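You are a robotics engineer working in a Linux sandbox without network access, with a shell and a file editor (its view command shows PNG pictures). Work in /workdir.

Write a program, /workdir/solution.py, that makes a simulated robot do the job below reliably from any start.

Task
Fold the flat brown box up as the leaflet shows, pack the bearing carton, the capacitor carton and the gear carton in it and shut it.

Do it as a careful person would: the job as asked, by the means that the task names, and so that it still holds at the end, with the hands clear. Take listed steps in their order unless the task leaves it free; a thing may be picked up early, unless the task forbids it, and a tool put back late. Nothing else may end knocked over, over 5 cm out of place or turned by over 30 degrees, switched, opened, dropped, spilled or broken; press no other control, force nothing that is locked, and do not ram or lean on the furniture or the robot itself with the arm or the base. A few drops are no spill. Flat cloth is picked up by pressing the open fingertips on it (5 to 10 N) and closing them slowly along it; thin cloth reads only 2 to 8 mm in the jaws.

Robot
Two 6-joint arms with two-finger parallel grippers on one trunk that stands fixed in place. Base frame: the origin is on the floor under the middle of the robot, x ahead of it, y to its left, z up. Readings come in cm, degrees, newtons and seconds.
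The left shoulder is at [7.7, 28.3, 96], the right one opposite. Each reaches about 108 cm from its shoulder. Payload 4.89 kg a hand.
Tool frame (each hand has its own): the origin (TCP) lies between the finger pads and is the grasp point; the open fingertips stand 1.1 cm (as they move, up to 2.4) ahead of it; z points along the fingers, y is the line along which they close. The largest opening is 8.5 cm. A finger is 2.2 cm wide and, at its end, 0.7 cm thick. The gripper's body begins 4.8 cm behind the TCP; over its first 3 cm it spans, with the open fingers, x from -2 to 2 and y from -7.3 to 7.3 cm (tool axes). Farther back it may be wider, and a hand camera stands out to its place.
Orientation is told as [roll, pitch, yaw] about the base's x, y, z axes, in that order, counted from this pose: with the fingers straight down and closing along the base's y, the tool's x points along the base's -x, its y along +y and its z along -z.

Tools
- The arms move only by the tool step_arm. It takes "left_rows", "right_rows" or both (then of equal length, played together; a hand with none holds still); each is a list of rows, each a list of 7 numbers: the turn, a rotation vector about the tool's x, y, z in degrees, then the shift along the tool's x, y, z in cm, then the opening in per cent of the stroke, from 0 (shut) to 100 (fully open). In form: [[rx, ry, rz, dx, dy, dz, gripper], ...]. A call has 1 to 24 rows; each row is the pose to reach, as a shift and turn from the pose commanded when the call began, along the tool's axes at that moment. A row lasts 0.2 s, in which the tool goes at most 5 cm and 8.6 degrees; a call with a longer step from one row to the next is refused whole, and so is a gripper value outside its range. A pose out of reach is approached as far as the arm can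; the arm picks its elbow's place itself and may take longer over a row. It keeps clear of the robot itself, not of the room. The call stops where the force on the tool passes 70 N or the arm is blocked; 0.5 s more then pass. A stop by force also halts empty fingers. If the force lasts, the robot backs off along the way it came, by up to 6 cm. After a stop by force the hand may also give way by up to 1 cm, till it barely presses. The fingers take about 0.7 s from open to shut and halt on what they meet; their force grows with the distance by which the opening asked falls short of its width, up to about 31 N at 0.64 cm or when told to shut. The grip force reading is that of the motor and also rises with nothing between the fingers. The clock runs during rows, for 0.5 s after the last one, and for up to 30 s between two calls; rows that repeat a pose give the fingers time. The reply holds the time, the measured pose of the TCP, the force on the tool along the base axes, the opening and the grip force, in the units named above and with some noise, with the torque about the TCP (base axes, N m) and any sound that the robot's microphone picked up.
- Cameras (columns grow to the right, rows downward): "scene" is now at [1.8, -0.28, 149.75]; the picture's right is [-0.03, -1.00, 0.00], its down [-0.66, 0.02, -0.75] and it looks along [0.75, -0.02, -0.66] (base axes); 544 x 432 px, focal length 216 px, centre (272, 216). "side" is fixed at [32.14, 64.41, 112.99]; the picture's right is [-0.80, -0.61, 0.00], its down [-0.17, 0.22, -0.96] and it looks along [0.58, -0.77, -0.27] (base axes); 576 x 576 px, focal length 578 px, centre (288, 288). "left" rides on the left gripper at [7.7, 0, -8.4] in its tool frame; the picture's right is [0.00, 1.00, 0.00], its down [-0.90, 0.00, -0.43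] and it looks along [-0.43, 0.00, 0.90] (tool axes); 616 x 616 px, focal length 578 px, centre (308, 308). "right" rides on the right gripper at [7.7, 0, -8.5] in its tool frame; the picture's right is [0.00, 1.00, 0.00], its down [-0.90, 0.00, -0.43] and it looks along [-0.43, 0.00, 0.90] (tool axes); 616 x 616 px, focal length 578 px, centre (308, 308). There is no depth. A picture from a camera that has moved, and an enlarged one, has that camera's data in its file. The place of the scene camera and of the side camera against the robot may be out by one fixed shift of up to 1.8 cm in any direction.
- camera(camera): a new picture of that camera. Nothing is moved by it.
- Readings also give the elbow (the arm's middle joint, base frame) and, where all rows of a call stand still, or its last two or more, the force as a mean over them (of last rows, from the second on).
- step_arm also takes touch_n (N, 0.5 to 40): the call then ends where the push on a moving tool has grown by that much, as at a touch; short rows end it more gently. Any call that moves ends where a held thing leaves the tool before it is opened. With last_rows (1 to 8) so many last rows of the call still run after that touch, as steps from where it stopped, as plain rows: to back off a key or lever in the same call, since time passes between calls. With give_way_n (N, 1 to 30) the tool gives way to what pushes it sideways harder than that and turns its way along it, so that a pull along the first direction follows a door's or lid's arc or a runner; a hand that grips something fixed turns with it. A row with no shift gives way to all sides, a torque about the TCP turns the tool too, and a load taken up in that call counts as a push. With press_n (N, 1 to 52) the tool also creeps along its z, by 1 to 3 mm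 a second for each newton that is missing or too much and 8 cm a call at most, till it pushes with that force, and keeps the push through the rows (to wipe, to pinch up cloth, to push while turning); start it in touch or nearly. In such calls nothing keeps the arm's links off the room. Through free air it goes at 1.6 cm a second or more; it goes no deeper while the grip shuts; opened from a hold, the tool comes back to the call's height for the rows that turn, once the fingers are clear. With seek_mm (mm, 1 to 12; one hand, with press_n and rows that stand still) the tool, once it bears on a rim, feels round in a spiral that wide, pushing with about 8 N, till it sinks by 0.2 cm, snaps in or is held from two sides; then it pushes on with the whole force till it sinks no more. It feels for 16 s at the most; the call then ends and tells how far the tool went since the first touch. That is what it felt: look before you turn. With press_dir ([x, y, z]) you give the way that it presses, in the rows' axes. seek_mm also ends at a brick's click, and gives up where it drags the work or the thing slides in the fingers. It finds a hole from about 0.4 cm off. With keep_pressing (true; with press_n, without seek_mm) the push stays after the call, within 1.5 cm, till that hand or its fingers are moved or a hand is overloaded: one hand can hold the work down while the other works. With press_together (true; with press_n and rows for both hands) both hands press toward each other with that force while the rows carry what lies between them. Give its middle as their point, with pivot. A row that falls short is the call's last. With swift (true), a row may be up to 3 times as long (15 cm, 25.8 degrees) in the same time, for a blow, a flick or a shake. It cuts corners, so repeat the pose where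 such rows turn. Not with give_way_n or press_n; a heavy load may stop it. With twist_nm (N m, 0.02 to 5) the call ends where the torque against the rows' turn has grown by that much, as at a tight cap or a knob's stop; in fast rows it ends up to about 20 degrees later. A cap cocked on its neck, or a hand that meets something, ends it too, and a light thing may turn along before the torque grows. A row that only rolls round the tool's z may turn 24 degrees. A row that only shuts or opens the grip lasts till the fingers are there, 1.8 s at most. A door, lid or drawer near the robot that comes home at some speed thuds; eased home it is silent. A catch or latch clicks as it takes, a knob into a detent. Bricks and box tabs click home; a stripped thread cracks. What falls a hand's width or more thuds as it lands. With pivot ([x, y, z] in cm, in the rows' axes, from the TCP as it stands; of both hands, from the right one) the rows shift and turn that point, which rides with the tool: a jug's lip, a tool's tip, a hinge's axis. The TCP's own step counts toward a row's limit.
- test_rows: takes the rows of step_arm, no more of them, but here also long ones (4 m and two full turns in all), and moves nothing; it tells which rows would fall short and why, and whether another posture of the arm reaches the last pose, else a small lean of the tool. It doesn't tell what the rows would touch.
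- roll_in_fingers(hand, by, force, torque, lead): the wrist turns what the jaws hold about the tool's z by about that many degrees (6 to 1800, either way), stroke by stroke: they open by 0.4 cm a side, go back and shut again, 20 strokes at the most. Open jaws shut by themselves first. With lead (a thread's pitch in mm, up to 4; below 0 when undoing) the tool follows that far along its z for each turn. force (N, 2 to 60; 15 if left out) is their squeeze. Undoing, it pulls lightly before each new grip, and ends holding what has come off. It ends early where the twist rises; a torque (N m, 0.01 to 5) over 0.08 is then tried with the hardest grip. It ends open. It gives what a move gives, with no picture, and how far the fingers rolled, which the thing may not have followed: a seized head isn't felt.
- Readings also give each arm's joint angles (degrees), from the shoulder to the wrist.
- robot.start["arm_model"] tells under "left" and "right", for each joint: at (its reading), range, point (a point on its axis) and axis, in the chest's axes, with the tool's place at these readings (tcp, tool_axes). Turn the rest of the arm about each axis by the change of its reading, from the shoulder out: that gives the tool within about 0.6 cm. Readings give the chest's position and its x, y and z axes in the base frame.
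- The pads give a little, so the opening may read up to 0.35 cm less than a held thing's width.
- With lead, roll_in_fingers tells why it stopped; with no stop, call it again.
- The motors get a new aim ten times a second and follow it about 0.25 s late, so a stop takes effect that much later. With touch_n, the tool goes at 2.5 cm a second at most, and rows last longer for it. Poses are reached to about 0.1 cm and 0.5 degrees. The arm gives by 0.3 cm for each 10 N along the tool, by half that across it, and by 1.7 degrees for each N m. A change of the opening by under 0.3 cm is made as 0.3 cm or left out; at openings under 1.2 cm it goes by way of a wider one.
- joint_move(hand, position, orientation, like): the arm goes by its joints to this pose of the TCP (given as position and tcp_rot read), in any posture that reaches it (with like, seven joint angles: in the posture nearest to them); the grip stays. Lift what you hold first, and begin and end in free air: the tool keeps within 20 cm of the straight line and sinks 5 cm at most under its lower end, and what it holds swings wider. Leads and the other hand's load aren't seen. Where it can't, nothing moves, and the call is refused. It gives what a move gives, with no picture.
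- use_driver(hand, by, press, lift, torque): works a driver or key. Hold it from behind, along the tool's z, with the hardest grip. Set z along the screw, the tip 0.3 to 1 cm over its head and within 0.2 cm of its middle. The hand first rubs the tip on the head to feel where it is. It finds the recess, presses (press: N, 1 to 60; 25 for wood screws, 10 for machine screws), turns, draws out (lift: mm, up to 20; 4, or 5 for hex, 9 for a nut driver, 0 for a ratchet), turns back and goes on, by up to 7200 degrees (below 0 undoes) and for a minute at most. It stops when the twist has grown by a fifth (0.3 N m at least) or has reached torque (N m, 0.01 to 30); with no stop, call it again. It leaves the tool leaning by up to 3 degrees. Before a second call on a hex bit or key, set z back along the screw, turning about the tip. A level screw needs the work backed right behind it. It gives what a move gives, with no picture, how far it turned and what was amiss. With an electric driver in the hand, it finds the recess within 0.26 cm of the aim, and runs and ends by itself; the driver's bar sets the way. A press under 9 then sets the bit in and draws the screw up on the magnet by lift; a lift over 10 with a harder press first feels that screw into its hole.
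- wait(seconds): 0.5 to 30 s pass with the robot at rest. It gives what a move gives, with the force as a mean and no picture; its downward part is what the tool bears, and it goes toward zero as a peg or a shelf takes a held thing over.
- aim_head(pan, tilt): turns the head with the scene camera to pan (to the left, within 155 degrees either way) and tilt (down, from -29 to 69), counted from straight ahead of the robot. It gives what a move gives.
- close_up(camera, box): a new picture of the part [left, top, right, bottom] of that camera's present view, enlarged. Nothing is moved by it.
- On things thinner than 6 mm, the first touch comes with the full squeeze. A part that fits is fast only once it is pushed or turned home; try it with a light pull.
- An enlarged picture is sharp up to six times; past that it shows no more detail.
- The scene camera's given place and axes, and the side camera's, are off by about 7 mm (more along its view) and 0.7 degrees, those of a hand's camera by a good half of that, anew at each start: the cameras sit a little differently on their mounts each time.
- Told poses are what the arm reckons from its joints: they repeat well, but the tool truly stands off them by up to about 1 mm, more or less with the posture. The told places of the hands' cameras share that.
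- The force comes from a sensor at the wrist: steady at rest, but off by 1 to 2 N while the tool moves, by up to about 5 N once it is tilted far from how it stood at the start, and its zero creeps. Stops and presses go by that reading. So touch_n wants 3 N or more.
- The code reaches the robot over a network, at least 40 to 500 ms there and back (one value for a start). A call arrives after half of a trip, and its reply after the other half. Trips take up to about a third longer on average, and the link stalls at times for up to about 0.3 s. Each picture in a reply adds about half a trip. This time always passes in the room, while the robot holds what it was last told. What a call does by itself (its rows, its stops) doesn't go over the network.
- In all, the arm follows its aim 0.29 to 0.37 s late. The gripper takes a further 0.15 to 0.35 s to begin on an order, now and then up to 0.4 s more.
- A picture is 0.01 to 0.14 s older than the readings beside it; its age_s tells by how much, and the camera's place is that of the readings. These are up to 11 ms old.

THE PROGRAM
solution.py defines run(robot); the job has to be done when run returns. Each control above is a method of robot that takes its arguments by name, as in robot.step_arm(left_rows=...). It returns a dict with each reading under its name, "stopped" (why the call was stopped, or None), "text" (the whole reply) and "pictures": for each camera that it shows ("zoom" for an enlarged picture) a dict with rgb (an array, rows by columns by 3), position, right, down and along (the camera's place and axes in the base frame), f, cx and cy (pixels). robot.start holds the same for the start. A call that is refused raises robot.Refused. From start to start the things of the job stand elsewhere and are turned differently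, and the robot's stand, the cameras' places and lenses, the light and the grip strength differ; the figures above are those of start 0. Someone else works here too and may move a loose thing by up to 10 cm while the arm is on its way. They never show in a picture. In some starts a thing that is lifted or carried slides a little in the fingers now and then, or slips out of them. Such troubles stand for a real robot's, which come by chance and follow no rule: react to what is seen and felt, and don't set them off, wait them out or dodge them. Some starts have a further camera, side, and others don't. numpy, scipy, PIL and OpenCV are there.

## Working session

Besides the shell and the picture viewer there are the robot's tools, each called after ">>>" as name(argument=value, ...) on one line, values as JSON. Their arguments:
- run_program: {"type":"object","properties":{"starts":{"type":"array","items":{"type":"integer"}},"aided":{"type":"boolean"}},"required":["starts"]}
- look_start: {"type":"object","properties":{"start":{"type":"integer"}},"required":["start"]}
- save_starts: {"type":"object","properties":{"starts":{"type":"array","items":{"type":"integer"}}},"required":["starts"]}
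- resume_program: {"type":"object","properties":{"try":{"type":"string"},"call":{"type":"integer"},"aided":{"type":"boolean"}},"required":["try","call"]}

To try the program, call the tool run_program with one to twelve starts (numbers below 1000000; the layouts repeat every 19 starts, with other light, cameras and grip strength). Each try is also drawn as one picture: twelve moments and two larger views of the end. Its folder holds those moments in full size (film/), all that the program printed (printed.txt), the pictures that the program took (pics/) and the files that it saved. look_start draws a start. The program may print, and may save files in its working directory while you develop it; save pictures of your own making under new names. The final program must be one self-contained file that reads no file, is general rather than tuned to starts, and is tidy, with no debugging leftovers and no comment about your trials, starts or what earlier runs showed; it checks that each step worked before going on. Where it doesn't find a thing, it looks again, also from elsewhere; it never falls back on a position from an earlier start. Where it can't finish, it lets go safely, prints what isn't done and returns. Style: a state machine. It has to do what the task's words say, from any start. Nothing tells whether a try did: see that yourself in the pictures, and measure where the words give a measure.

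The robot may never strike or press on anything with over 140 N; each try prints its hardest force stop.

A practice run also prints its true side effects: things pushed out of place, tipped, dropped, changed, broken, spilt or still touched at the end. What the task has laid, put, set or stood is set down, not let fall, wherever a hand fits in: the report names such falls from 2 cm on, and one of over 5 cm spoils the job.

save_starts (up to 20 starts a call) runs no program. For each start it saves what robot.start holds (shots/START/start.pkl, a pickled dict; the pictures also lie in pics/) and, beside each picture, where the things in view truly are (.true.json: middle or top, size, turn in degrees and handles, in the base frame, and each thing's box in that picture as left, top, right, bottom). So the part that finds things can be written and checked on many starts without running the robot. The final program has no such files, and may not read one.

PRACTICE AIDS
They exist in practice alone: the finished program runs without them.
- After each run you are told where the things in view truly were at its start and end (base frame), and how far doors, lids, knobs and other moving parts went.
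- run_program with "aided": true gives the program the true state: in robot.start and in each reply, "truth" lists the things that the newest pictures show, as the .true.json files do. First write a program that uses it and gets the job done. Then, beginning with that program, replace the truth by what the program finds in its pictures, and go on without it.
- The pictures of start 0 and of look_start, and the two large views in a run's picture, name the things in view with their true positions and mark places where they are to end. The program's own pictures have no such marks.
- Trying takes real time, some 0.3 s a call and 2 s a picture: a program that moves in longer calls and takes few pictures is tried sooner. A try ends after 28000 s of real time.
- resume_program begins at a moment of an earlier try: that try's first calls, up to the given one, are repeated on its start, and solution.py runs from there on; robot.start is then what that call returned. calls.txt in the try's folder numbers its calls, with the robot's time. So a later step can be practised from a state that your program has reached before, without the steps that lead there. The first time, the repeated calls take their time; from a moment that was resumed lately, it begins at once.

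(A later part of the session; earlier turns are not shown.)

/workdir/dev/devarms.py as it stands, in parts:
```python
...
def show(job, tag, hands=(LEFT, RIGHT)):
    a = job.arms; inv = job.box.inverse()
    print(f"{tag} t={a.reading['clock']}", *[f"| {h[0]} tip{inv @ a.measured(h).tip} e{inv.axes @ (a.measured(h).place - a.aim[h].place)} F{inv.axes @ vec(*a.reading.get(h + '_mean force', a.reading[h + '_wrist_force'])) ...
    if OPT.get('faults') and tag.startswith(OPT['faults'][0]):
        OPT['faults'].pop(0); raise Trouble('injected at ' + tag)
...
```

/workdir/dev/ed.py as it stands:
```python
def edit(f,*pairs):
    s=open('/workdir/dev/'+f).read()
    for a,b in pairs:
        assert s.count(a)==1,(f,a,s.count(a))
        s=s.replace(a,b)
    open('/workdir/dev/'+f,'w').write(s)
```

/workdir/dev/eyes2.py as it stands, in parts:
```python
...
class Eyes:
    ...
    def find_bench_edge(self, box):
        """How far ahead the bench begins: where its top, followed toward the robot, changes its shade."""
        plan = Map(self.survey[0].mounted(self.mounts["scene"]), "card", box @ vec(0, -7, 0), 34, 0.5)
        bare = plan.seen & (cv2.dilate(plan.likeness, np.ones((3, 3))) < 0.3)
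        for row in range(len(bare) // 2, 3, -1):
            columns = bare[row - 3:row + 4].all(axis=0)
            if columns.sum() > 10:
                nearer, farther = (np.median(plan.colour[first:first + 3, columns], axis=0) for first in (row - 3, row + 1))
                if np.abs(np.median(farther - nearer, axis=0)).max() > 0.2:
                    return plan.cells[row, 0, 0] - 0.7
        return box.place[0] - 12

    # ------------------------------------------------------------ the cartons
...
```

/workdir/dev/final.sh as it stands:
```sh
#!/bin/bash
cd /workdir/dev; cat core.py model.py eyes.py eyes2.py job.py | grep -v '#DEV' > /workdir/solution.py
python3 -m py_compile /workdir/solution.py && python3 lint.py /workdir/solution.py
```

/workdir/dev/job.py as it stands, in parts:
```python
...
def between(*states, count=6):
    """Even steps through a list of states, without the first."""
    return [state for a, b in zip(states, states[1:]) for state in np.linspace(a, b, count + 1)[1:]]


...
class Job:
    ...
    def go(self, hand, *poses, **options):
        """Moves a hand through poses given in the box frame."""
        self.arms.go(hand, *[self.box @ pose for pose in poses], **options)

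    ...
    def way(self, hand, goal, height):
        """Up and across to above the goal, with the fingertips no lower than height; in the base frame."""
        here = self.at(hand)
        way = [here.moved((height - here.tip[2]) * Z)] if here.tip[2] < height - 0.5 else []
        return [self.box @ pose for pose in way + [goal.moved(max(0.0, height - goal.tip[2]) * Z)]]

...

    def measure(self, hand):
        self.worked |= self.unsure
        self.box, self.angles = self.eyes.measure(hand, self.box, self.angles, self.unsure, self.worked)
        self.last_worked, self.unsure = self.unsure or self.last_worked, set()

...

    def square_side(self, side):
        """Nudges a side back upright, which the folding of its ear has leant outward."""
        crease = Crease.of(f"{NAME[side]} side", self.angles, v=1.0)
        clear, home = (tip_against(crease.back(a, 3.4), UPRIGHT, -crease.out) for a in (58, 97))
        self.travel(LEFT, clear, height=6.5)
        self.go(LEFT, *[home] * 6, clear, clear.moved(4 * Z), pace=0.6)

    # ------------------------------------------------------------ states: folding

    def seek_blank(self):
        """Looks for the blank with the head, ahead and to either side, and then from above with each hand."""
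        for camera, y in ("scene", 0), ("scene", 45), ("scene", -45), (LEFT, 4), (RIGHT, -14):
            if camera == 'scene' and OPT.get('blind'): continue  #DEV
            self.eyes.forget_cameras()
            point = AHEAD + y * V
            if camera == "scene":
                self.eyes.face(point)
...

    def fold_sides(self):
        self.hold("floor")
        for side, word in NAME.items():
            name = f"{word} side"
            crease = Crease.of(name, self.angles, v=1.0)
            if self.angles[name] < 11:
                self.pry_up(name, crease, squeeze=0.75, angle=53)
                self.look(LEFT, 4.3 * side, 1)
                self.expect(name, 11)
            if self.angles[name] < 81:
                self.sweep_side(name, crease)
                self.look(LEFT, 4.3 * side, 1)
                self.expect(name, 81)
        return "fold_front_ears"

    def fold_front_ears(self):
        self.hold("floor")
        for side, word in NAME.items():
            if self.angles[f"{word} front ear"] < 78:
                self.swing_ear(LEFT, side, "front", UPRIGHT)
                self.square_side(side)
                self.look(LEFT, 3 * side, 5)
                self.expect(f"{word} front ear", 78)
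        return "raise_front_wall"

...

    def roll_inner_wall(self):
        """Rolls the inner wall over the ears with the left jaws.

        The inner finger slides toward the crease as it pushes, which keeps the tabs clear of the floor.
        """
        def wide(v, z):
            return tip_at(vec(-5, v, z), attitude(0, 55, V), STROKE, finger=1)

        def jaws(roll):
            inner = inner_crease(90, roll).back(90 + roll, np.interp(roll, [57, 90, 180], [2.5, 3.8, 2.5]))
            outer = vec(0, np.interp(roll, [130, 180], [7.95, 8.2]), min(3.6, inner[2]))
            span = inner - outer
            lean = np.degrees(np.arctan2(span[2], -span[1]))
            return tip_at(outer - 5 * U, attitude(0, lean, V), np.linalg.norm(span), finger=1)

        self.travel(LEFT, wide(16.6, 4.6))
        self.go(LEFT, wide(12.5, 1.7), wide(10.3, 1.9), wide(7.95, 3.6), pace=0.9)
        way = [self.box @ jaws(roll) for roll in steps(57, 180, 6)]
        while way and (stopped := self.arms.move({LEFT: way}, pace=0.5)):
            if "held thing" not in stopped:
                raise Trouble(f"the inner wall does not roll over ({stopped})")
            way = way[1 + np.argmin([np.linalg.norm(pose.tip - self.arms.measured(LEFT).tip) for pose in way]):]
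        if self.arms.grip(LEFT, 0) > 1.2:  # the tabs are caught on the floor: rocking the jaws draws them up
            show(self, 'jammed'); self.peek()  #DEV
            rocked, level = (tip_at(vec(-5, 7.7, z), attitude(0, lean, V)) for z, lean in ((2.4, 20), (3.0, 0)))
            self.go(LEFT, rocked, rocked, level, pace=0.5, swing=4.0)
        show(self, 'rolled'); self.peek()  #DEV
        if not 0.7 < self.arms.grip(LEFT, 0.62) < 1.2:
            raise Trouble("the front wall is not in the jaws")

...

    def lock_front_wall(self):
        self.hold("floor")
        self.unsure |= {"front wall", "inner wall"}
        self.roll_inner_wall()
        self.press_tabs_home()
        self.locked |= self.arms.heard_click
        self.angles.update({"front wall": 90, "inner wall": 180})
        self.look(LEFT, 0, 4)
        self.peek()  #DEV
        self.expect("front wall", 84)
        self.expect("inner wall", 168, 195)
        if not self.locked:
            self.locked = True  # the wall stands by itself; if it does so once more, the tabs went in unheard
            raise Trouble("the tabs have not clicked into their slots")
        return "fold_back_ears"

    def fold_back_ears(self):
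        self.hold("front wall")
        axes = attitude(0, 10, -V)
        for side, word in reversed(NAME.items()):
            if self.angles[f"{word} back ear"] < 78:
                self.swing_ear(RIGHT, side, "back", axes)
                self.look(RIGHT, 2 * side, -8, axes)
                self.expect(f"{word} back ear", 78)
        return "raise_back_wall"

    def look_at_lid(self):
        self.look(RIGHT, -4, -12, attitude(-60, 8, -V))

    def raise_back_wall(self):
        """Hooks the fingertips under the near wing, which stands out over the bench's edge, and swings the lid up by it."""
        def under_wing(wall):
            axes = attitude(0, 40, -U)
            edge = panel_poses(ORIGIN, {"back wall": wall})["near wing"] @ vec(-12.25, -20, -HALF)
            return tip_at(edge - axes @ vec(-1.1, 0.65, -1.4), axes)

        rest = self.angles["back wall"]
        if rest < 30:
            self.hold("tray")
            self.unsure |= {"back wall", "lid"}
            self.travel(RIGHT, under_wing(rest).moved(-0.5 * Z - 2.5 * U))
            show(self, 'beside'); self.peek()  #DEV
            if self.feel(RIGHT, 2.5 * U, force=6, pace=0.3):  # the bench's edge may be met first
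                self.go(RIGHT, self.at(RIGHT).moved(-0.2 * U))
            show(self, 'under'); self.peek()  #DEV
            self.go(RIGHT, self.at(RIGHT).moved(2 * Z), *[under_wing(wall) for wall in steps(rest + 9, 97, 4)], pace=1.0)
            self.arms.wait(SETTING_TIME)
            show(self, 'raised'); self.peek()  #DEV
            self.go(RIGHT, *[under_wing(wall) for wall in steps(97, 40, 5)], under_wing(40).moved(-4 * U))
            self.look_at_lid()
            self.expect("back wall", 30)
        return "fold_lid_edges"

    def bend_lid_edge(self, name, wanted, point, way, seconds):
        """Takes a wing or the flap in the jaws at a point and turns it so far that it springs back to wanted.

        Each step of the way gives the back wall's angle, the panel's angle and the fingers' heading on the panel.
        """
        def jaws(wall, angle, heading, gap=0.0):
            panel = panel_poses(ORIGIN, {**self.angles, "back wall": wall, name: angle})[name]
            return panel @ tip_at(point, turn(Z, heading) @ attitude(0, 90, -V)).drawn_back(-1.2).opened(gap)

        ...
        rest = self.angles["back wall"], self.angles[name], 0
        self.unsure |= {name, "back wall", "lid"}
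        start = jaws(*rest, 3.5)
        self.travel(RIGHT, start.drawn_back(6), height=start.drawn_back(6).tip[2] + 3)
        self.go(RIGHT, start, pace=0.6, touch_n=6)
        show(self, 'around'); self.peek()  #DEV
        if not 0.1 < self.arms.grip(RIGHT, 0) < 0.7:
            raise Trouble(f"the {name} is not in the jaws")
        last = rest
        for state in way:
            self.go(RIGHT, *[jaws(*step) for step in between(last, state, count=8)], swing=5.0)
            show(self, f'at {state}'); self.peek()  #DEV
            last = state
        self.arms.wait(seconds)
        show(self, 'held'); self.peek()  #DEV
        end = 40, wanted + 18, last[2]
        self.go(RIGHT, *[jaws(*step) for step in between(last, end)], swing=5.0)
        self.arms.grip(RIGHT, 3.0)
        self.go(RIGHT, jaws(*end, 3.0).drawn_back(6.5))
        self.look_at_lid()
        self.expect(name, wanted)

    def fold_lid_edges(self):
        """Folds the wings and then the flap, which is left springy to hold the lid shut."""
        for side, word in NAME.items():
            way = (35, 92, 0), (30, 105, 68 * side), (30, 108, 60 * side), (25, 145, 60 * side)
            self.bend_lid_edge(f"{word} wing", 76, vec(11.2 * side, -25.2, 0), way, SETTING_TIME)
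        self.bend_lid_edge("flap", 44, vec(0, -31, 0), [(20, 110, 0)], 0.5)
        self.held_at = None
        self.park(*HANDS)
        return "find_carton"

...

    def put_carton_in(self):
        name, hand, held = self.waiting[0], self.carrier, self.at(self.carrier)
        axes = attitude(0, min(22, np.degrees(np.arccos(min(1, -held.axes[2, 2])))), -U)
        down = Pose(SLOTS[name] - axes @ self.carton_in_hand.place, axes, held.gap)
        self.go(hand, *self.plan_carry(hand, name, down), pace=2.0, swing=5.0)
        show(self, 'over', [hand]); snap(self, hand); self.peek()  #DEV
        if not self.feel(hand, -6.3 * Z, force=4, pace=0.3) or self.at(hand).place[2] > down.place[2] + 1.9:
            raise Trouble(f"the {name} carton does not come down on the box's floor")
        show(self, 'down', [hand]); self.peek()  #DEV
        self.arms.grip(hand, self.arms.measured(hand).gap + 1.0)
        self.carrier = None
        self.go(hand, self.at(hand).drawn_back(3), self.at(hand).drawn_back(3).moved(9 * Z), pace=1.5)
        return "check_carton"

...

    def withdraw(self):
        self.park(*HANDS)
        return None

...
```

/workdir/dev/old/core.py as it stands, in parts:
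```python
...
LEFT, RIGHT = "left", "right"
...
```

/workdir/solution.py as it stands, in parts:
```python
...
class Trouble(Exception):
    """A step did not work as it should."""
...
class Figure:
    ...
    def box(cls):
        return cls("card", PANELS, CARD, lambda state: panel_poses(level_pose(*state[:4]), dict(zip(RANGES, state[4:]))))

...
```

```bash
cd /workdir/dev && python3 - <<'E'
from ed import edit
edit('eyes2.py',("        return box.place[0] - 12\n","        raise Trouble(\"the bench's edge is not to be seen\")\n"))
s=open('job.py').read()
def cut(s,a,b):
    i,j=s.index(a),s.index(b); return s[:i]+s[j:], s[i:j]
s,look=cut(s,"    def look_at_lid(self):","    def raise_back_wall(self):")
s,bend=cut(s,"    def bend_lid_edge(self,","    def fold_lid_edges(self):")
s,roll=cut(s,"    def roll_inner_wall(self):","    def lock_front_wall(self):")
s=s.replace("    def measure(self, hand):",look+"    def measure(self, hand):")
s=s.replace("    # ------------------------------------------------------------ states: folding\n",roll+bend+"    # ------------------------------------------------------------ states: folding\n")
open('job.py','w').write(s)
edit('job.py',
('''        last = rest
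        for state in way:
            self.go(RIGHT, *[jaws(*step) for step in between(last, state, count=8)], swing=5.0)
            show(self, f'at {state}'); self.peek()  #DEV
            last = state
''','''        for first, second in zip([rest, *way], way):
            self.go(RIGHT, *[jaws(*step) for step in between(first, second, count=8)], swing=5.0)
            show(self, f'at {second}'); self.peek()  #DEV
'''),
('''        end = 40, wanted + 18, last[2]
        self.go(RIGHT, *[jaws(*step) for step in between(last, end)], swing=5.0)
''','''        end = 40, wanted + 18, way[-1][2]
        self.go(RIGHT, *[jaws(*step) for step in between(way[-1], end)], swing=5.0)
'''),
('''    def fold_sides(self):
''','''    def fold_sides(self):
        """Pries each side off the bench and folds it upright."""
'''),
('''    def fold_front_ears(self):
''','''    def fold_front_ears(self):
        """Turns in the two ears that the front wall will be rolled over."""
'''),
('''    def lock_front_wall(self):
''','''    def lock_front_wall(self):
        """Rolls the front wall over its ears and presses its tabs into the floor's slots."""
'''),
('''    def fold_back_ears(self):
''','''    def fold_back_ears(self):
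        """Turns in the two ears that the back wall will stand against."""
'''),
('''    def put_carton_in(self):
''','''    def put_carton_in(self):
        """Carries the carton over its place in the box and lowers it till it touches the floor."""
'''),
('''    def withdraw(self):
''','''    def withdraw(self):
        """Takes both hands clear of the box."""
'''),
('''        """Folds the wings and then the flap, which is left springy to hold the lid shut."""
''','''        """Folds the wings and then the flap, which is left springy to hold the lid shut.

        The jaws pivot on a wing as they turn it, so that the hand stays clear of the lid.
        """
'''),
)
E
./final.sh; grep -n "    def \|^def \|^class \|# ----" job.py | cut -c1-120; cp ../solution.py old/final_073.py; for f in core model eyes eyes2 job; do cp $f.py old/${f}_073.py; done
```

```text
undefined set()
unused defs set()
unused globals set()
unused attrs set()
lines 1507 long []
3:# ---------------------------------------------------------------- the job
18:def side_on(point, push):
23:def on_front_wall(lean=35):
29:def behind_lid(wall, lid, radius, lean):
34:def inner_crease(wall, roll):
40:def above(grasp, height=10.0):
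46:def between(*states, count=6):
58:class Job:
61:    def __init__(self, robot):
76:    # ------------------------------------------------------------ moving and looking
78:    def at(self, hand):
81:    def go(self, hand, *poses, **options):
85:    def feel(self, hand, shift, **options):
88:    def way(self, hand, goal, height):
94:    def travel(self, hand, goal, height=9.0):
100:    def park(self, *hands):
103:    def look(self, hand, u=0.0, v=0.0, axes=UPRIGHT):
108:    def look_at_lid(self):
111:    def measure(self, hand):
116:    def expect(self, name, low, high=180):
120:    def hold(self, place):
131:    def let_go(self):
145:    # ------------------------------------------------------------ ways of folding
147:    def lower_beside(self, edge):
154:    def pry_up(self, name, crease, squeeze, angle):
168:    def sweep_side(self, name, crease):
179:    def swing_ear(self, hand, side, end, axes):
190:    def square_side(self, side):
197:    def roll_inner_wall(self):
202:        def wide(v, z):
205:        def jaws(roll):
227:    def press_tabs_home(self):
247:    def bend_lid_edge(self, name, wanted, point, way, seconds):
252:        def jaws(wall, angle, heading, gap=0.0):
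279:    # ------------------------------------------------------------ states: folding
281:    def seek_blank(self):
300:    def survey(self):
314:    def place_blank(self):
316:        def beside(hand, gap, height):
320:        def squeeze(gap):
354:    def fold_sides(self):
370:    def fold_front_ears(self):
381:    def raise_front_wall(self):
398:    def lock_front_wall(self):
415:    def fold_back_ears(self):
426:    def raise_back_wall(self):
428:        def under_wing(wall):
450:    def fold_lid_edges(self):
463:    # ------------------------------------------------------------ states: packing and shutting
465:    def room(self, hand, way, name):
475:    def plan_grasp(self, name):
494:    def plan_carry(self, hand, name, down):
507:    def spot(self, name, view, middle, half, share=0.7):
514:    def in_slot(self, name):
519:    def find_carton(self):
532:    def pick_carton(self):
553:    def put_carton_in(self):
568:    def check_carton(self):
580:    def shut_lid(self):
582:        def lower(*states, pace=0.5):
586:        def rock(first, last):
619:    def withdraw(self):
624:    def recover(self, state):
653:def run(robot):
```

>>> run_program(starts=[342,343,344,345,346,347,348,349,350,351], aided=false)

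```text
start 342: the program ran to its end; ended at 875 s after 301 calls; force stops 0; side effects: none; picture: runs/073_start342/film.png
truly, at the start (base frame, cm): flat brown box middle [81.0, 0.3, 76.1], turned 161.0 degrees; bearing carton middle [100.8, 11.0, 77.2], turned -95.0 degrees; flat brown box inside top [81.0, 0.1, 76.3], turned 161.0 degrees; capacitor carton middle [99.9, 1.7, 77.3], turned -103.0 degrees; gear carton middle [97.9, -7.9, 77.1], turned -91.0 degrees; flat brown box right front ear middle [74.0, 14.0, 76.1], turned to -0.0 degrees (shut 90.0, open 0.0); flat brown box right lid wing middle [64.7, -16.3, 76.1], turned to 0.0 degrees (shut 90.0, open 0.0); flat brown box right side middle [70.5, 3.9, 76.1], turned to 0.0 degrees (shut 90.0, open 0.0); flat brown box lid flap middle [71.2, -28.3, 76.1], turned to 0.0 degrees (shut 90.0, open 0.0); flat brown box lid middle [74.3, -19.2, 76.1], turned to 0.0 degrees (shut 90.0, open 0.0); flat brown box wall top middle [85.3, 12.9, 76.1], turned to -0.0 degrees (shut 90.0, open 0.0); flat brown box front wall middle [84.4, 10.3, 76.1], turned to -0.0 degrees (shut 90.0, open 0.0); flat brown box inner wall middle [86.2, 15.4, 76.1], turned to 0.0 degrees (shut 90.0, open 0.0); flat brown box right back ear middle [67.2, -6.1, 76.1], turned to 0.0 degrees (shut 90.0, open 0.0)
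truly, at the end (base frame, cm): flat brown box middle [73.0, 15.7, 76.1], turned -178.0 degrees; bearing carton middle [68.2, 15.0, 77.5], turned -88.0 degrees; flat brown box inside top [73.0, 15.5, 76.3], turned -178.0 degrees; capacitor carton middle [73.2, 15.2, 77.6], turned -88.0 degrees; gear carton middle [78.1, 15.4, 77.4], turned -88.0 degrees; flat brown box wall top middle [72.7, 23.5, 81.0], turned to 88.9 degrees (shut 90.0, open 0.0); flat brown box right front ear middle [67.0, 23.3, 78.6], turned to 89.6 degrees (shut 90.0, open 0.0); flat brown box front wall middle [72.7, 23.8, 78.6], turned to 89.4 degrees (shut 90.0, open 0.0); flat brown box inner wall middle [72.7, 23.1, 78.6], turned to 90.3 degrees (shut 90.0, open 0.0); flat brown box lid flap middle [72.8, 22.7, 78.5], turned to 85.8 degrees (shut 90.0, open 0.0); flat brown box left front ear middle [78.5, 23.7, 78.6], turned to 89.6 degrees (shut 90.0, open 0.0); flat brown box lid middle [73.0, 15.0, 80.7], turned to 93.9 degrees (shut 90.0, open 0.0); flat brown box right side middle [64.3, 15.4, 78.6], turned to 89.5 degrees (shut 90.0, open 0.0); flat brown box right lid wing middle [64.7, 15.0, 78.9], turned to 87.8 degrees (shut 90.0, open 0.0); flat brown box left lid wing middle [81.3, 15.5, 78.9], turned to 87.8 degrees (shut 90.0, open 0.0); flat brown box left side middle [81.6, 15.9, 78.6], turned to 89.5 degrees (shut 90.0, open 0.0)
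truly, parts that move: flat brown box right front ear turns from 90 (shut) to 0 (open) degrees: -0 at the start, -28 to 165.1 on the way, 89.6 at the end; flat brown box right lid wing turns from 90 (shut) to 0 (open) degrees: 0 at the start, -0.3 to 144.4 on the way, 87.8 at the end; flat brown box right side turns from 90 (shut) to 0 (open) degrees: 0 at the start, 0 to 146.7 on the way, 89.5 at the end; flat brown box lid flap turns from 90 (shut) to 0 (open) degrees: 0 at the start, 0 to 109.9 on the way, 85.8 at the end; flat brown box lid turns from 90 (shut) to 0 (open) degrees: 0 at the start, -9.4 to 93.9 on the way, 93.9 at the end; flat brown box wall top turns from 90 (shut) to 0 (open) degrees: -0 at the start, -0 to 91.4 on the way, 88.9 at the end; flat brown box front wall turns from 90 (shut) to 0 (open) degrees: -0 at the start, -0 to 90.6 on the way, 89.4 at the end; flat brown box inner wall turns from 90 (shut) to 0 (open) degrees: 0 at the start, 0 to 121.2 on the way, 90.3 at the end
Trouble with putting the cartons in: the left arm was stopped (stopped in row 13 (left hand): the held thing left the tool; the commanded pose is now the measured one).
The box is folded, packed and shut.

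start 343: the program ran to its end; ended at 871 s after 286 calls; force stops 0; side effects: none; picture: runs/073_start343/film.png
truly, at the start (base frame, cm): flat brown box middle [73.5, -5.6, 76.1], turned -174.0 degrees; bearing carton middle [95.7, 12.7, 77.2], turned -75.0 degrees; flat brown box inside top [73.6, -5.8, 76.3], turned -174.0 degrees; capacitor carton middle [95.7, -0.4, 77.3], turned -107.0 degrees; gear carton middle [93.1, -9.1, 77.1], turned -71.0 degrees; flat brown box inner wall middle [71.9, 10.3, 76.1], turned to 0.0 degrees (shut 90.0, open 0.0); flat brown box wall top middle [72.1, 7.6, 76.1], turned to -0.0 degrees (shut 90.0, open 0.0); flat brown box right front ear middle [61.4, 3.9, 76.1], turned to -0.0 degrees (shut 90.0, open 0.0); flat brown box front wall middle [72.4, 4.9, 76.1], turned to -0.0 degrees (shut 90.0, open 0.0); flat brown box right back ear middle [63.7, -17.2, 76.1], turned to 0.0 degrees (shut 90.0, open 0.0); flat brown box right lid wing middle [65.8, -27.5, 76.1], turned to 0.0 degrees (shut 90.0, open 0.0); flat brown box left front ear middle [83.4, 6.2, 76.1], turned to -0.0 degrees (shut 90.0, open 0.0); test block lid middle [92.3, 35.0, 79.0], turned to -0.0 degrees (shut 0.0, open 100.0); flat brown box right side middle [62.5, -6.8, 76.1], turned to 0.0 degrees (shut 90.0, open 0.0); quick-connect test block middle [93.0, 35.0, 78.1], turned -90.0 degrees; flat brown box back wall middle [74.7, -16.1, 76.1], turned to -0.0 degrees (shut 90.0, open 0.0)
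truly, at the end (base frame, cm): flat brown box middle [68.1, 15.8, 76.1], turned -178.0 degrees; bearing carton middle [63.2, 15.4, 77.5], turned -88.0 degrees; flat brown box inside top [68.1, 15.7, 76.3], turned -178.0 degrees; capacitor carton middle [68.2, 15.5, 77.6], turned -88.0 degrees; gear carton middle [73.4, 15.9, 77.4], turned -88.0 degrees; flat brown box wall top middle [67.8, 23.7, 81.0], turned to 88.7 degrees (shut 90.0, open 0.0); flat brown box right front ear middle [62.1, 23.5, 78.6], turned to 89.6 degrees (shut 90.0, open 0.0); flat brown box front wall middle [67.8, 24.0, 78.6], turned to 89.4 degrees (shut 90.0, open 0.0); flat brown box inner wall middle [67.8, 23.3, 78.6], turned to 90.5 degrees (shut 90.0, open 0.0); flat brown box lid flap middle [67.9, 22.9, 78.8], turned to 86.5 degrees (shut 90.0, open 0.0); flat brown box left front ear middle [73.6, 23.9, 78.6], turned to 89.6 degrees (shut 90.0, open 0.0); flat brown box lid middle [68.1, 15.1, 80.9], turned to 93.1 degrees (shut 90.0, open 0.0); flat brown box right lid wing middle [59.9, 15.1, 79.0], turned to 87.7 degrees (shut 90.0, open 0.0); flat brown box right side middle [59.4, 15.5, 78.6], turned to 89.3 degrees (shut 90.0, open 0.0); flat brown box left lid wing middle [76.4, 15.7, 79.0], turned to 87.7 degrees (shut 90.0, open 0.0); flat brown box left side middle [76.8, 16.2, 78.6], turned to 89.3 degrees (shut 90.0, open 0.0)
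truly, parts that move: flat brown box inner wall turns from 90 (shut) to 0 (open) degrees: 0 at the start, 0 to 121.3 on the way, 90.5 at the end; flat brown box wall top turns from 90 (shut) to 0 (open) degrees: -0 at the start, -0 to 91.4 on the way, 88.7 at the end; flat brown box right front ear turns from 90 (shut) to 0 (open) degrees: -0 at the start, -27.9 to 165.1 on the way, 89.6 at the end; flat brown box front wall turns from 90 (shut) to 0 (open) degrees: -0 at the start, -0 to 90.6 on the way, 89.4 at the end; flat brown box right back ear turns from 90 (shut) to 0 (open) degrees: 0 at the start, -27.9 to 164.8 on the way, 89.8 at the end; flat brown box right lid wing turns from 90 (shut) to 0 (open) degrees: 0 at the start, 0 to 144.3 on the way, 87.7 at the end; flat brown box left front ear turns from 90 (shut) to 0 (open) degrees: -0 at the start, -22.1 to 163.7 on the way, 89.6 at the end; test block lid turns from 0 (shut) to 100 (open) degrees: -0 at the start, -0 to -0 on the way, -0 at the end
The box is folded, packed and shut.

start 344: the program ran to its end; ended at 839 s after 286 calls; force stops 0; side effects: none; picture: runs/073_start344/film.png
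truly, at the start (base frame, cm): flat brown box middle [78.9, -1.1, 76.1], turned 169.0 degrees; bearing carton middle [100.7, 17.7, 77.2], turned -82.0 degrees; flat brown box inside top [78.8, -1.2, 76.3], turned 169.0 degrees; capacitor carton middle [97.7, 6.0, 77.3], turned -86.0 degrees; gear carton middle [98.4, -3.6, 77.1], turned -121.0 degrees; flat brown box right lid wing middle [65.0, -19.7, 76.1], turned to 0.0 degrees (shut 90.0, open 0.0); flat brown box right back ear middle [66.0, -9.3, 76.1], turned to 0.0 degrees (shut 90.0, open 0.0); flat brown box lid middle [75.0, -21.3, 76.1], turned to 0.0 degrees (shut 90.0, open 0.0); flat brown box right side middle [68.0, 1.0, 76.1], turned to 0.0 degrees (shut 90.0, open 0.0); flat brown box back wall middle [76.9, -11.4, 76.1], turned to -0.0 degrees (shut 90.0, open 0.0); flat brown box lid flap middle [73.1, -30.7, 76.1], turned to 0.0 degrees (shut 90.0, open 0.0); flat brown box right front ear middle [70.0, 11.6, 76.1], turned to -0.0 degrees (shut 90.0, open 0.0); flat brown box left lid wing middle [84.8, -23.5, 76.1], turned to 0.0 degrees (shut 90.0, open 0.0); flat brown box left back ear middle [87.7, -13.5, 76.1], turned to 0.0 degrees (shut 90.0, open 0.0); flat brown box inner wall middle [81.9, 14.7, 76.1], turned to 0.0 degrees (shut 90.0, open 0.0); flat brown box wall top middle [81.4, 12.0, 76.1], turned to -0.0 degrees (shut 90.0, open 0.0)
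truly, at the end (base frame, cm): flat brown box middle [73.3, 15.8, 76.1], turned -179.0 degrees; bearing carton middle [68.5, 15.5, 77.5], turned -89.0 degrees; flat brown box inside top [73.3, 15.6, 76.3], turned -179.0 degrees; capacitor carton middle [73.6, 15.6, 77.6], turned -89.0 degrees; gear carton middle [78.6, 15.6, 77.4], turned -89.0 degrees; flat brown box wall top middle [73.2, 23.6, 80.9], turned to 90.7 degrees (shut 90.0, open 0.0); flat brown box right front ear middle [67.5, 23.5, 78.6], turned to 89.6 degrees (shut 90.0, open 0.0); flat brown box front wall middle [73.2, 24.0, 78.6], turned to 89.4 degrees (shut 90.0, open 0.0); flat brown box inner wall middle [73.2, 23.3, 78.6], turned to 88.4 degrees (shut 90.0, open 0.0); flat brown box lid flap middle [73.2, 22.8, 78.7], turned to 85.9 degrees (shut 90.0, open 0.0); flat brown box left front ear middle [79.0, 23.7, 78.6], turned to 89.6 degrees (shut 90.0, open 0.0); flat brown box lid middle [73.3, 15.1, 80.8], turned to 93.7 degrees (shut 90.0, open 0.0); flat brown box right side middle [64.7, 15.7, 78.6], turned to 89.4 degrees (shut 90.0, open 0.0); flat brown box right lid wing middle [65.1, 15.2, 78.9], turned to 87.8 degrees (shut 90.0, open 0.0); flat brown box left lid wing middle [81.6, 15.5, 78.9], turned to 87.8 degrees (shut 90.0, open 0.0); flat brown box left side middle [82.0, 15.9, 78.6], turned to 89.4 degrees (shut 90.0, open 0.0)
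truly, parts that move: flat brown box right lid wing turns from 90 (shut) to 0 (open) degrees: 0 at the start, 0 to 145 on the way, 87.8 at the end; flat brown box right back ear turns from 90 (shut) to 0 (open) degrees: 0 at the start, -27.1 to 167.6 on the way, 89.4 at the end; flat brown box lid turns from 90 (shut) to 0 (open) degrees: 0 at the start, -8.4 to 93.7 on the way, 93.7 at the end; flat brown box right side turns from 90 (shut) to 0 (open) degrees: 0 at the start, 0 to 145.8 on the way, 89.4 at the end; flat brown box back wall turns from 90 (shut) to 0 (open) degrees: -0 at the start, -1.4 to 90.7 on the way, 87.4 at the end; flat brown box lid flap turns from 90 (shut) to 0 (open) degrees: 0 at the start, 0 to 109.2 on the way, 85.9 at the end; flat brown box right front ear turns from 90 (shut) to 0 (open) degrees: -0 at the start, -27.1 to 164.5 on the way, 89.6 at the end; flat brown box left lid wing turns from 90 (shut) to 0 (open) degrees: 0 at the start, -0.5 to 144.7 on the way, 87.8 at the end
The box is folded, packed and shut.

start 345: the program ran to its end; ended at 897 s after 287 calls; force stops 0; side effects: none; picture: runs/073_start345/film.png
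truly, at the start (base frame, cm): flat brown box middle [72.8, -3.0, 76.1], turned -174.0 degrees; bearing carton middle [95.7, 5.2, 77.2], turned -106.0 degrees; flat brown box inside top [72.8, -3.1, 76.3], turned -174.0 degrees; capacitor carton middle [95.2, -3.1, 77.3], turned -92.0 degrees; gear carton middle [92.6, -11.7, 77.1], turned -83.0 degrees; flat brown box inner wall middle [71.2, 12.9, 76.1], turned to 0.0 degrees (shut 90.0, open 0.0); test block lid middle [92.3, 30.0, 79.0], turned to -0.0 degrees (shut 0.0, open 100.0); flat brown box wall top middle [71.4, 10.3, 76.1], turned to -0.0 degrees (shut 90.0, open 0.0); flat brown box right lid wing middle [65.0, -24.8, 76.1], turned to 0.0 degrees (shut 90.0, open 0.0); flat brown box front wall middle [71.7, 7.5, 76.1], turned to -0.0 degrees (shut 90.0, open 0.0); quick-connect test block middle [93.0, 30.0, 78.1], turned -90.0 degrees; flat brown box right front ear middle [60.7, 6.6, 76.1], turned to -0.0 degrees (shut 90.0, open 0.0); flat brown box left front ear middle [82.7, 8.8, 76.1], turned to -0.0 degrees (shut 90.0, open 0.0); flat brown box lid flap middle [75.9, -33.0, 76.1], turned to 0.0 degrees (shut 90.0, open 0.0); flat brown box right back ear middle [62.9, -14.6, 76.1], turned to 0.0 degrees (shut 90.0, open 0.0); flat brown box lid middle [74.9, -23.5, 76.1], turned to 0.0 degrees (shut 90.0, open 0.0)
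truly, at the end (base frame, cm): flat brown box middle [68.0, 15.8, 76.1], turned -178.0 degrees; bearing carton middle [63.2, 15.3, 77.5], turned -88.0 degrees; flat brown box inside top [68.0, 15.7, 76.3], turned -178.0 degrees; capacitor carton middle [68.2, 15.5, 77.6], turned -89.0 degrees; gear carton middle [73.3, 15.8, 77.4], turned -89.0 degrees; flat brown box wall top middle [67.8, 23.7, 80.9], turned to 92.0 degrees (shut 90.0, open 0.0); flat brown box right front ear middle [62.0, 23.5, 78.6], turned to 89.6 degrees (shut 90.0, open 0.0); flat brown box front wall middle [67.8, 24.0, 78.6], turned to 89.4 degrees (shut 90.0, open 0.0); flat brown box inner wall middle [67.8, 23.3, 78.6], turned to 87.1 degrees (shut 90.0, open 0.0); flat brown box lid flap middle [67.8, 22.8, 78.6], turned to 85.9 degrees (shut 90.0, open 0.0); flat brown box left front ear middle [73.5, 23.8, 78.6], turned to 89.6 degrees (shut 90.0, open 0.0); flat brown box lid middle [68.0, 15.1, 80.7], turned to 93.8 degrees (shut 90.0, open 0.0); flat brown box right side middle [59.3, 15.6, 78.6], turned to 89.5 degrees (shut 90.0, open 0.0); flat brown box right lid wing middle [59.7, 15.2, 78.9], turned to 87.8 degrees (shut 90.0, open 0.0); flat brown box left lid wing middle [76.3, 15.6, 78.9], turned to 87.8 degrees (shut 90.0, open 0.0); flat brown box left side middle [76.6, 16.1, 78.6], turned to 89.5 degrees (shut 90.0, open 0.0)
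truly, parts that move: flat brown box inner wall turns from 90 (shut) to 0 (open) degrees: 0 at the start, 0 to 123.4 on the way, 87.1 at the end; test block lid turns from 0 (shut) to 100 (open) degrees: -0 at the start, -0 to -0 on the way, -0 at the end; flat brown box wall top turns from 90 (shut) to 0 (open) degrees: -0 at the start, -0 to 94.9 on the way, 92 at the end; flat brown box right lid wing turns from 90 (shut) to 0 (open) degrees: 0 at the start, -0.3 to 144.5 on the way, 87.8 at the end; flat brown box front wall turns from 90 (shut) to 0 (open) degrees: -0 at the start, -0 to 90.7 on the way, 89.4 at the end; flat brown box right front ear turns from 90 (shut) to 0 (open) degrees: -0 at the start, -27.9 to 164 on the way, 89.6 at the end; flat brown box left front ear turns from 90 (shut) to 0 (open) degrees: -0 at the start, -20.6 to 163.4 on the way, 89.6 at the end; flat brown box lid flap turns from 90 (shut) to 0 (open) degrees: 0 at the start, 0 to 110.2 on the way, 85.9 at the end
The box is folded, packed and shut.

start 346: the program ran to its end; ended at 785 s after 288 calls; force stops 0; side effects: none; picture: runs/073_start346/film.png
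truly, at the start (base frame, cm): flat brown box middle [65.6, 4.3, 76.1], turned -179.0 degrees; bearing carton middle [85.7, 20.1, 77.2], turned -81.0 degrees; flat brown box inside top [65.6, 4.2, 76.3], turned -179.0 degrees; capacitor carton middle [83.1, 11.3, 77.3], turned -76.0 degrees; gear carton middle [85.1, 1.7, 77.1], turned -91.0 degrees; flat brown box right lid wing middle [56.0, -16.8, 76.1], turned to 0.0 degrees (shut 90.0, open 0.0); flat brown box right back ear middle [54.8, -6.4, 76.1], turned to 0.0 degrees (shut 90.0, open 0.0); flat brown box lid middle [66.1, -16.3, 76.1], turned to 0.0 degrees (shut 90.0, open 0.0); flat brown box lid flap middle [66.3, -25.9, 76.1], turned to 0.0 degrees (shut 90.0, open 0.0); flat brown box back wall middle [65.9, -6.2, 76.1], turned to -0.0 degrees (shut 90.0, open 0.0); flat brown box right side middle [54.6, 4.1, 76.1], turned to 0.0 degrees (shut 90.0, open 0.0); flat brown box right front ear middle [54.4, 14.8, 76.1], turned to -0.0 degrees (shut 90.0, open 0.0); flat brown box left lid wing middle [76.1, -16.4, 76.1], turned to 0.0 degrees (shut 90.0, open 0.0); flat brown box inner wall middle [65.3, 20.3, 76.1], turned to 0.0 degrees (shut 90.0, open 0.0); flat brown box wall top middle [65.3, 17.6, 76.1], turned to -0.0 degrees (shut 90.0, open 0.0); flat brown box left back ear middle [76.9, -6.0, 76.1], turned to 0.0 degrees (shut 90.0, open 0.0)
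truly, at the end (base frame, cm): flat brown box middle [57.9, 15.9, 76.1], turned -179.0 degrees; bearing carton middle [53.2, 15.7, 77.5], turned -88.0 degrees; flat brown box inside top [57.9, 15.8, 76.3], turned -179.0 degrees; capacitor carton middle [58.2, 15.8, 77.6], turned -89.0 degrees; gear carton middle [63.1, 16.0, 77.4], turned -89.0 degrees; flat brown box wall top middle [57.8, 23.8, 80.9], turned to 91.9 degrees (shut 90.0, open 0.0); flat brown box right front ear middle [52.0, 23.7, 78.6], turned to 89.6 degrees (shut 90.0, open 0.0); flat brown box front wall middle [57.8, 24.1, 78.6], turned to 89.4 degrees (shut 90.0, open 0.0); flat brown box lid flap middle [57.8, 23.0, 79.0], turned to 86.9 degrees (shut 90.0, open 0.0); flat brown box inner wall middle [57.8, 23.4, 78.6], turned to 87.2 degrees (shut 90.0, open 0.0); flat brown box left front ear middle [63.5, 23.9, 78.6], turned to 89.6 degrees (shut 90.0, open 0.0); flat brown box lid middle [57.9, 15.2, 80.9], turned to 92.6 degrees (shut 90.0, open 0.0); flat brown box right lid wing middle [49.6, 15.4, 79.1], turned to 87.7 degrees (shut 90.0, open 0.0); flat brown box right side middle [49.2, 15.8, 78.6], turned to 89.5 degrees (shut 90.0, open 0.0); flat brown box left lid wing middle [66.2, 15.7, 79.1], turned to 87.7 degrees (shut 90.0, open 0.0); flat brown box left side middle [66.6, 16.1, 78.6], turned to 89.6 degrees (shut 90.0, open 0.0)
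truly, parts that move: flat brown box right lid wing turns from 90 (shut) to 0 (open) degrees: 0 at the start, 0 to 144.5 on the way, 87.7 at the end; flat brown box right back ear turns from 90 (shut) to 0 (open) degrees: 0 at the start, -27.9 to 164.7 on the way, 89.4 at the end; flat brown box lid turns from 90 (shut) to 0 (open) degrees: 0 at the start, -8.8 to 92.6 on the way, 92.6 at the end; flat brown box lid flap turns from 90 (shut) to 0 (open) degrees: 0 at the start, 0 to 109.6 on the way, 86.9 at the end; flat brown box back wall turns from 90 (shut) to 0 (open) degrees: -0 at the start, -1.7 to 90.6 on the way, 87.3 at the end; flat brown box right side turns from 90 (shut) to 0 (open) degrees: 0 at the start, 0 to 146.7 on the way, 89.5 at the end; flat brown box right front ear turns from 90 (shut) to 0 (open) degrees: -0 at the start, -27.9 to 164.9 on the way, 89.6 at the end; flat brown box left lid wing turns from 90 (shut) to 0 (open) degrees: 0 at the start, 0 to 144.6 on the way, 87.7 at the end
The box is folded, packed and shut.

start 347: the program ran to its end; ended at 839 s after 287 calls; force stops 0; side effects: none; picture: runs/073_start347/film.png
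truly, at the start (base frame, cm): flat brown box middle [55.2, -10.2, 76.1], turned 167.0 degrees; bearing carton middle [80.6, 4.3, 77.2], turned -73.0 degrees; flat brown box inside top [55.1, -10.4, 76.3], turned 167.0 degrees; capacitor carton middle [80.4, -6.8, 77.3], turned -106.0 degrees; gear carton middle [80.2, -15.3, 77.1], turned -90.0 degrees; test block lid middle [77.2, 30.0, 79.0], turned to -0.0 degrees (shut 0.0, open 100.0); flat brown box lid middle [50.6, -30.3, 76.1], turned to -0.0 degrees (shut 90.0, open 0.0); flat brown box left lid wing middle [60.3, -32.9, 76.1], turned to 0.0 degrees (shut 90.0, open 0.0); flat brown box back wall middle [52.8, -20.5, 76.1], turned to -0.0 degrees (shut 90.0, open 0.0); quick-connect test block middle [78.0, 30.0, 78.1], turned -90.0 degrees; flat brown box inner wall middle [58.7, 5.4, 76.1], turned to 0.0 degrees (shut 90.0, open 0.0); flat brown box left back ear middle [63.6, -22.9, 76.1], turned to 0.0 degrees (shut 90.0, open 0.0); flat brown box lid flap middle [48.5, -39.7, 76.1], turned to 0.0 degrees (shut 90.0, open 0.0); flat brown box wall top middle [58.1, 2.8, 76.1], turned to -0.0 degrees (shut 90.0, open 0.0); flat brown box right lid wing middle [40.8, -28.4, 76.1], turned to 0.0 degrees (shut 90.0, open 0.0); flat brown box front wall middle [57.5, 0.1, 76.1], turned to -0.0 degrees (shut 90.0, open 0.0)
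truly, at the end (base frame, cm): flat brown box middle [53.0, 15.9, 76.1], turned -179.0 degrees; bearing carton middle [48.1, 15.7, 77.5], turned -89.0 degrees; flat brown box inside top [53.0, 15.7, 76.3], turned -179.0 degrees; capacitor carton middle [53.1, 15.6, 77.6], turned -89.0 degrees; gear carton middle [58.2, 15.7, 77.4], turned -89.0 degrees; flat brown box wall top middle [52.9, 23.7, 80.9], turned to 92.2 degrees (shut 90.0, open 0.0); flat brown box right front ear middle [47.1, 23.6, 78.6], turned to 89.6 degrees (shut 90.0, open 0.0); flat brown box front wall middle [52.9, 24.1, 78.6], turned to 89.4 degrees (shut 90.0, open 0.0); flat brown box inner wall middle [52.9, 23.3, 78.6], turned to 86.9 degrees (shut 90.0, open 0.0); flat brown box lid flap middle [52.9, 22.9, 78.9], turned to 86.7 degrees (shut 90.0, open 0.0); flat brown box left front ear middle [58.6, 23.8, 78.6], turned to 89.6 degrees (shut 90.0, open 0.0); flat brown box lid middle [53.0, 15.2, 80.9], turned to 92.9 degrees (shut 90.0, open 0.0); flat brown box right lid wing middle [44.8, 15.3, 79.1], turned to 87.8 degrees (shut 90.0, open 0.0); flat brown box right side middle [44.4, 15.7, 78.6], turned to 89.6 degrees (shut 90.0, open 0.0); flat brown box left lid wing middle [61.3, 15.6, 79.1], turned to 87.8 degrees (shut 90.0, open 0.0); flat brown box left side middle [61.7, 16.0, 78.6], turned to 89.6 degrees (shut 90.0, open 0.0)
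truly, parts that move: test block lid turns from 0 (shut) to 100 (open) degrees: -0 at the start, -0 to -0 on the way, -0 at the end; flat brown box lid turns from 90 (shut) to 0 (open) degrees: -0 at the start, -6.3 to 92.9 on the way, 92.9 at the end; flat brown box left lid wing turns from 90 (shut) to 0 (open) degrees: 0 at the start, 0 to 143.9 on the way, 87.8 at the end; flat brown box back wall turns from 90 (shut) to 0 (open) degrees: -0 at the start, -1.4 to 90.6 on the way, 87.4 at the end; flat brown box inner wall turns from 90 (shut) to 0 (open) degrees: 0 at the start, 0 to 122.7 on the way, 86.9 at the end; flat brown box left back ear turns from 90 (shut) to 0 (open) degrees: 0 at the start, -24.8 to 165.7 on the way, 92.3 at the end; flat brown box lid flap turns from 90 (shut) to 0 (open) degrees: 0 at the start, -0.1 to 110.1 on the way, 86.7 at the end; flat brown box wall top turns from 90 (shut) to 0 (open) degrees: -0 at the start, -0 to 95 on the way, 92.2 at the end
The box is folded, packed and shut.

start 348: the program ran to its end; ended at 813 s after 288 calls; force stops 0; side effects: none; picture: runs/073_start348/film.png
truly, at the start (base frame, cm): flat brown box middle [68.6, 6.2, 76.1], turned -162.0 degrees; bearing carton middle [90.0, 12.3, 77.2], turned -94.0 degrees; flat brown box inside top [68.7, 6.1, 76.3], turned -162.0 degrees; capacitor carton middle [89.6, 4.7, 77.3], turned -94.0 degrees; gear carton middle [90.4, -9.0, 77.1], turned -69.0 degrees; flat brown box inner wall middle [63.6, 21.4, 76.1], turned to 0.0 degrees (shut 90.0, open 0.0); flat brown box wall top middle [64.5, 18.9, 76.1], turned to -0.0 degrees (shut 90.0, open 0.0); flat brown box front wall middle [65.3, 16.3, 76.1], turned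 to -0.0 degrees (shut 90.0, open 0.0); flat brown box left front ear middle [75.8, 19.9, 76.1], turned to -0.0 degrees (shut 90.0, open 0.0); flat brown box right lid wing middle [65.7, -16.8, 76.1], turned to 0.0 degrees (shut 90.0, open 0.0); flat brown box right back ear middle [61.5, -7.2, 76.1], turned to 0.0 degrees (shut 90.0, open 0.0); flat brown box right front ear middle [54.8, 13.0, 76.1], turned to -0.0 degrees (shut 90.0, open 0.0); test block lid middle [87.3, 35.0, 79.0], turned to -0.0 degrees (shut 0.0, open 100.0); flat brown box lid middle [75.1, -13.3, 76.1], turned to 0.0 degrees (shut 90.0, open 0.0); flat brown box left side middle [79.1, 9.7, 76.1], turned to 0.0 degrees (shut 90.0, open 0.0); quick-connect test block middle [88.0, 35.0, 78.1], turned -90.0 degrees
truly, at the end (base frame, cm): flat brown box middle [63.1, 15.8, 76.1], turned -179.0 degrees; bearing carton middle [58.3, 15.4, 77.5], turned -179.0 degrees; flat brown box inside top [63.1, 15.7, 76.3], turned -179.0 degrees; capacitor carton middle [63.4, 15.7, 77.6], turned -90.0 degrees; gear carton middle [68.5, 15.8, 77.4], turned -90.0 degrees; flat brown box wall top middle [63.0, 23.7, 81.0], turned to 86.6 degrees (shut 90.0, open 0.0); flat brown box right front ear middle [57.3, 23.6, 78.6], turned to 89.6 degrees (shut 90.0, open 0.0); flat brown box front wall middle [63.0, 24.0, 78.6], turned to 89.4 degrees (shut 90.0, open 0.0); flat brown box inner wall middle [63.1, 23.3, 78.6], turned to 92.5 degrees (shut 90.0, open 0.0); flat brown box lid flap middle [63.1, 22.9, 79.0], turned to 87.1 degrees (shut 90.0, open 0.0); flat brown box left front ear middle [68.8, 23.7, 78.6], turned to 89.6 degrees (shut 90.0, open 0.0); flat brown box lid middle [63.1, 15.1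, 80.9], turned to 92.5 degrees (shut 90.0, open 0.0); flat brown box right lid wing middle [54.9, 15.4, 79.1], turned to 87.7 degrees (shut 90.0, open 0.0); flat brown box right side middle [54.4, 15.8, 78.6], turned to 89.2 degrees (shut 90.0, open 0.0); flat brown box left lid wing middle [71.4, 15.5, 79.1], turned to 87.7 degrees (shut 90.0, open 0.0); flat brown box left side middle [71.8, 15.9, 78.6], turned to 89.2 degrees (shut 90.0, open 0.0)
truly, parts that move: flat brown box inner wall turns from 90 (shut) to 0 (open) degrees: 0 at the start, 0 to 123.4 on the way, 92.5 at the end; flat brown box wall top turns from 90 (shut) to 0 (open) degrees: -0 at the start, -0 to 87.4 on the way, 86.6 at the end; flat brown box front wall turns from 90 (shut) to 0 (open) degrees: -0 at the start, -0 to 90.6 on the way, 89.4 at the end; flat brown box left front ear turns from 90 (shut) to 0 (open) degrees: -0 at the start, -21 to 165.4 on the way, 89.6 at the end; flat brown box right lid wing turns from 90 (shut) to 0 (open) degrees: 0 at the start, 0 to 145.1 on the way, 87.7 at the end; flat brown box right back ear turns from 90 (shut) to 0 (open) degrees: 0 at the start, -30.4 to 165.5 on the way, 92.5 at the end; flat brown box right front ear turns from 90 (shut) to 0 (open) degrees: -0 at the start, -30.5 to 164.2 on the way, 89.6 at the end; test block lid turns from 0 (shut) to 100 (open) degrees: -0 at the start, -0 to -0 on the way, -0 at the end
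The box is folded, packed and shut.

start 349: the program ran to its end; ended at 846 s after 287 calls; force stops 0; side effects: none; picture: runs/073_start349/film.png
truly, at the start (base frame, cm): flat brown box middle [69.6, 4.2, 76.1], turned 159.0 degrees; bearing carton middle [90.3, 13.3, 77.2], turned -93.0 degrees; flat brown box inside top [69.6, 4.0, 76.3], turned 159.0 degrees; capacitor carton middle [90.5, 3.6, 77.3], turned -71.0 degrees; gear carton middle [87.4, -6.7, 77.1], turned -90.0 degrees; flat brown box right front ear middle [63.1, 18.1, 76.1], turned to -0.0 degrees (shut 90.0, open 0.0); flat brown box inner wall middle [75.3, 19.1, 76.1], turned to 0.0 degrees (shut 90.0, open 0.0); flat brown box wall top middle [74.3, 16.6, 76.1], turned to -0.0 degrees (shut 90.0, open 0.0); flat brown box front wall middle [73.4, 14.1, 76.1], turned to -0.0 degrees (shut 90.0, open 0.0); test block lid middle [87.2, 40.0, 79.0], turned to -0.0 degrees (shut 0.0, open 100.0); flat brown box right lid wing middle [52.8, -11.9, 76.1], turned to 0.0 degrees (shut 90.0, open 0.0); flat brown box lid flap middle [59.0, -24.1, 76.1], turned to 0.0 degrees (shut 90.0, open 0.0); quick-connect test block middle [88.0, 40.0, 78.1], turned -90.0 degrees; flat brown box lid middle [62.4, -15.1, 76.1], turned to 0.0 degrees (shut 90.0, open 0.0); flat brown box right side middle [59.3, 8.1, 76.1], turned to 0.0 degrees (shut 90.0, open 0.0); flat brown box right back ear middle [55.6, -1.8, 76.1], turned to 0.0 degrees (shut 90.0, open 0.0)
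truly, at the end (base frame, cm): flat brown box middle [63.0, 15.9, 76.1], turned -179.0 degrees; bearing carton middle [58.2, 15.5, 77.5], turned -89.0 degrees; flat brown box inside top [63.0, 15.7, 76.3], turned -179.0 degrees; capacitor carton middle [63.2, 15.6, 77.6], turned -89.0 degrees; gear carton middle [68.1, 15.7, 77.4], turned -90.0 degrees; flat brown box wall top middle [62.8, 23.7, 80.9], turned to 90.9 degrees (shut 90.0, open 0.0); flat brown box right front ear middle [57.1, 23.6, 78.6], turned to 89.6 degrees (shut 90.0, open 0.0); flat brown box front wall middle [62.8, 24.1, 78.6], turned to 89.4 degrees (shut 90.0, open 0.0); flat brown box inner wall middle [62.8, 23.4, 78.6], turned to 88.3 degrees (shut 90.0, open 0.0); flat brown box lid flap middle [62.9, 22.9, 78.7], turned to 86.2 degrees (shut 90.0, open 0.0); flat brown box left front ear middle [68.6, 23.8, 78.6], turned to 89.6 degrees (shut 90.0, open 0.0); flat brown box lid middle [63.0, 15.2, 80.8], turned to 93.5 degrees (shut 90.0, open 0.0); flat brown box right side middle [54.3, 15.8, 78.6], turned to 89.4 degrees (shut 90.0, open 0.0); flat brown box right lid wing middle [54.7, 15.3, 79.0], turned to 87.7 degrees (shut 90.0, open 0.0); flat brown box left lid wing middle [71.2, 15.6, 79.0], turned to 87.7 degrees (shut 90.0, open 0.0); flat brown box left side middle [71.6, 16.0, 78.6], turned to 89.4 degrees (shut 90.0, open 0.0)
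truly, parts that move: flat brown box right front ear turns from 90 (shut) to 0 (open) degrees: -0 at the start, -32.2 to 164.5 on the way, 89.6 at the end; flat brown box inner wall turns from 90 (shut) to 0 (open) degrees: 0 at the start, 0 to 122.5 on the way, 88.3 at the end; flat brown box wall top turns from 90 (shut) to 0 (open) degrees: -0 at the start, -0 to 94.4 on the way, 90.9 at the end; flat brown box front wall turns from 90 (shut) to 0 (open) degrees: -0 at the start, -0 to 90.6 on the way, 89.4 at the end; test block lid turns from 0 (shut) to 100 (open) degrees: -0 at the start, -0 to -0 on the way, -0 at the end; flat brown box right lid wing turns from 90 (shut) to 0 (open) degrees: 0 at the start, -0.2 to 144.1 on the way, 87.7 at the end; flat brown box lid flap turns from 90 (shut) to 0 (open) degrees: 0 at the start, 0 to 109.5 on the way, 86.2 at the end; flat brown box lid turns from 90 (shut) to 0 (open) degrees: 0 at the start, -5.7 to 93.5 on the way, 93.5 at the end
The box is folded, packed and shut.

start 350: the program ran to its end; ended at 816 s after 287 calls; force stops 0; side effects: none; picture: runs/073_start350/film.png
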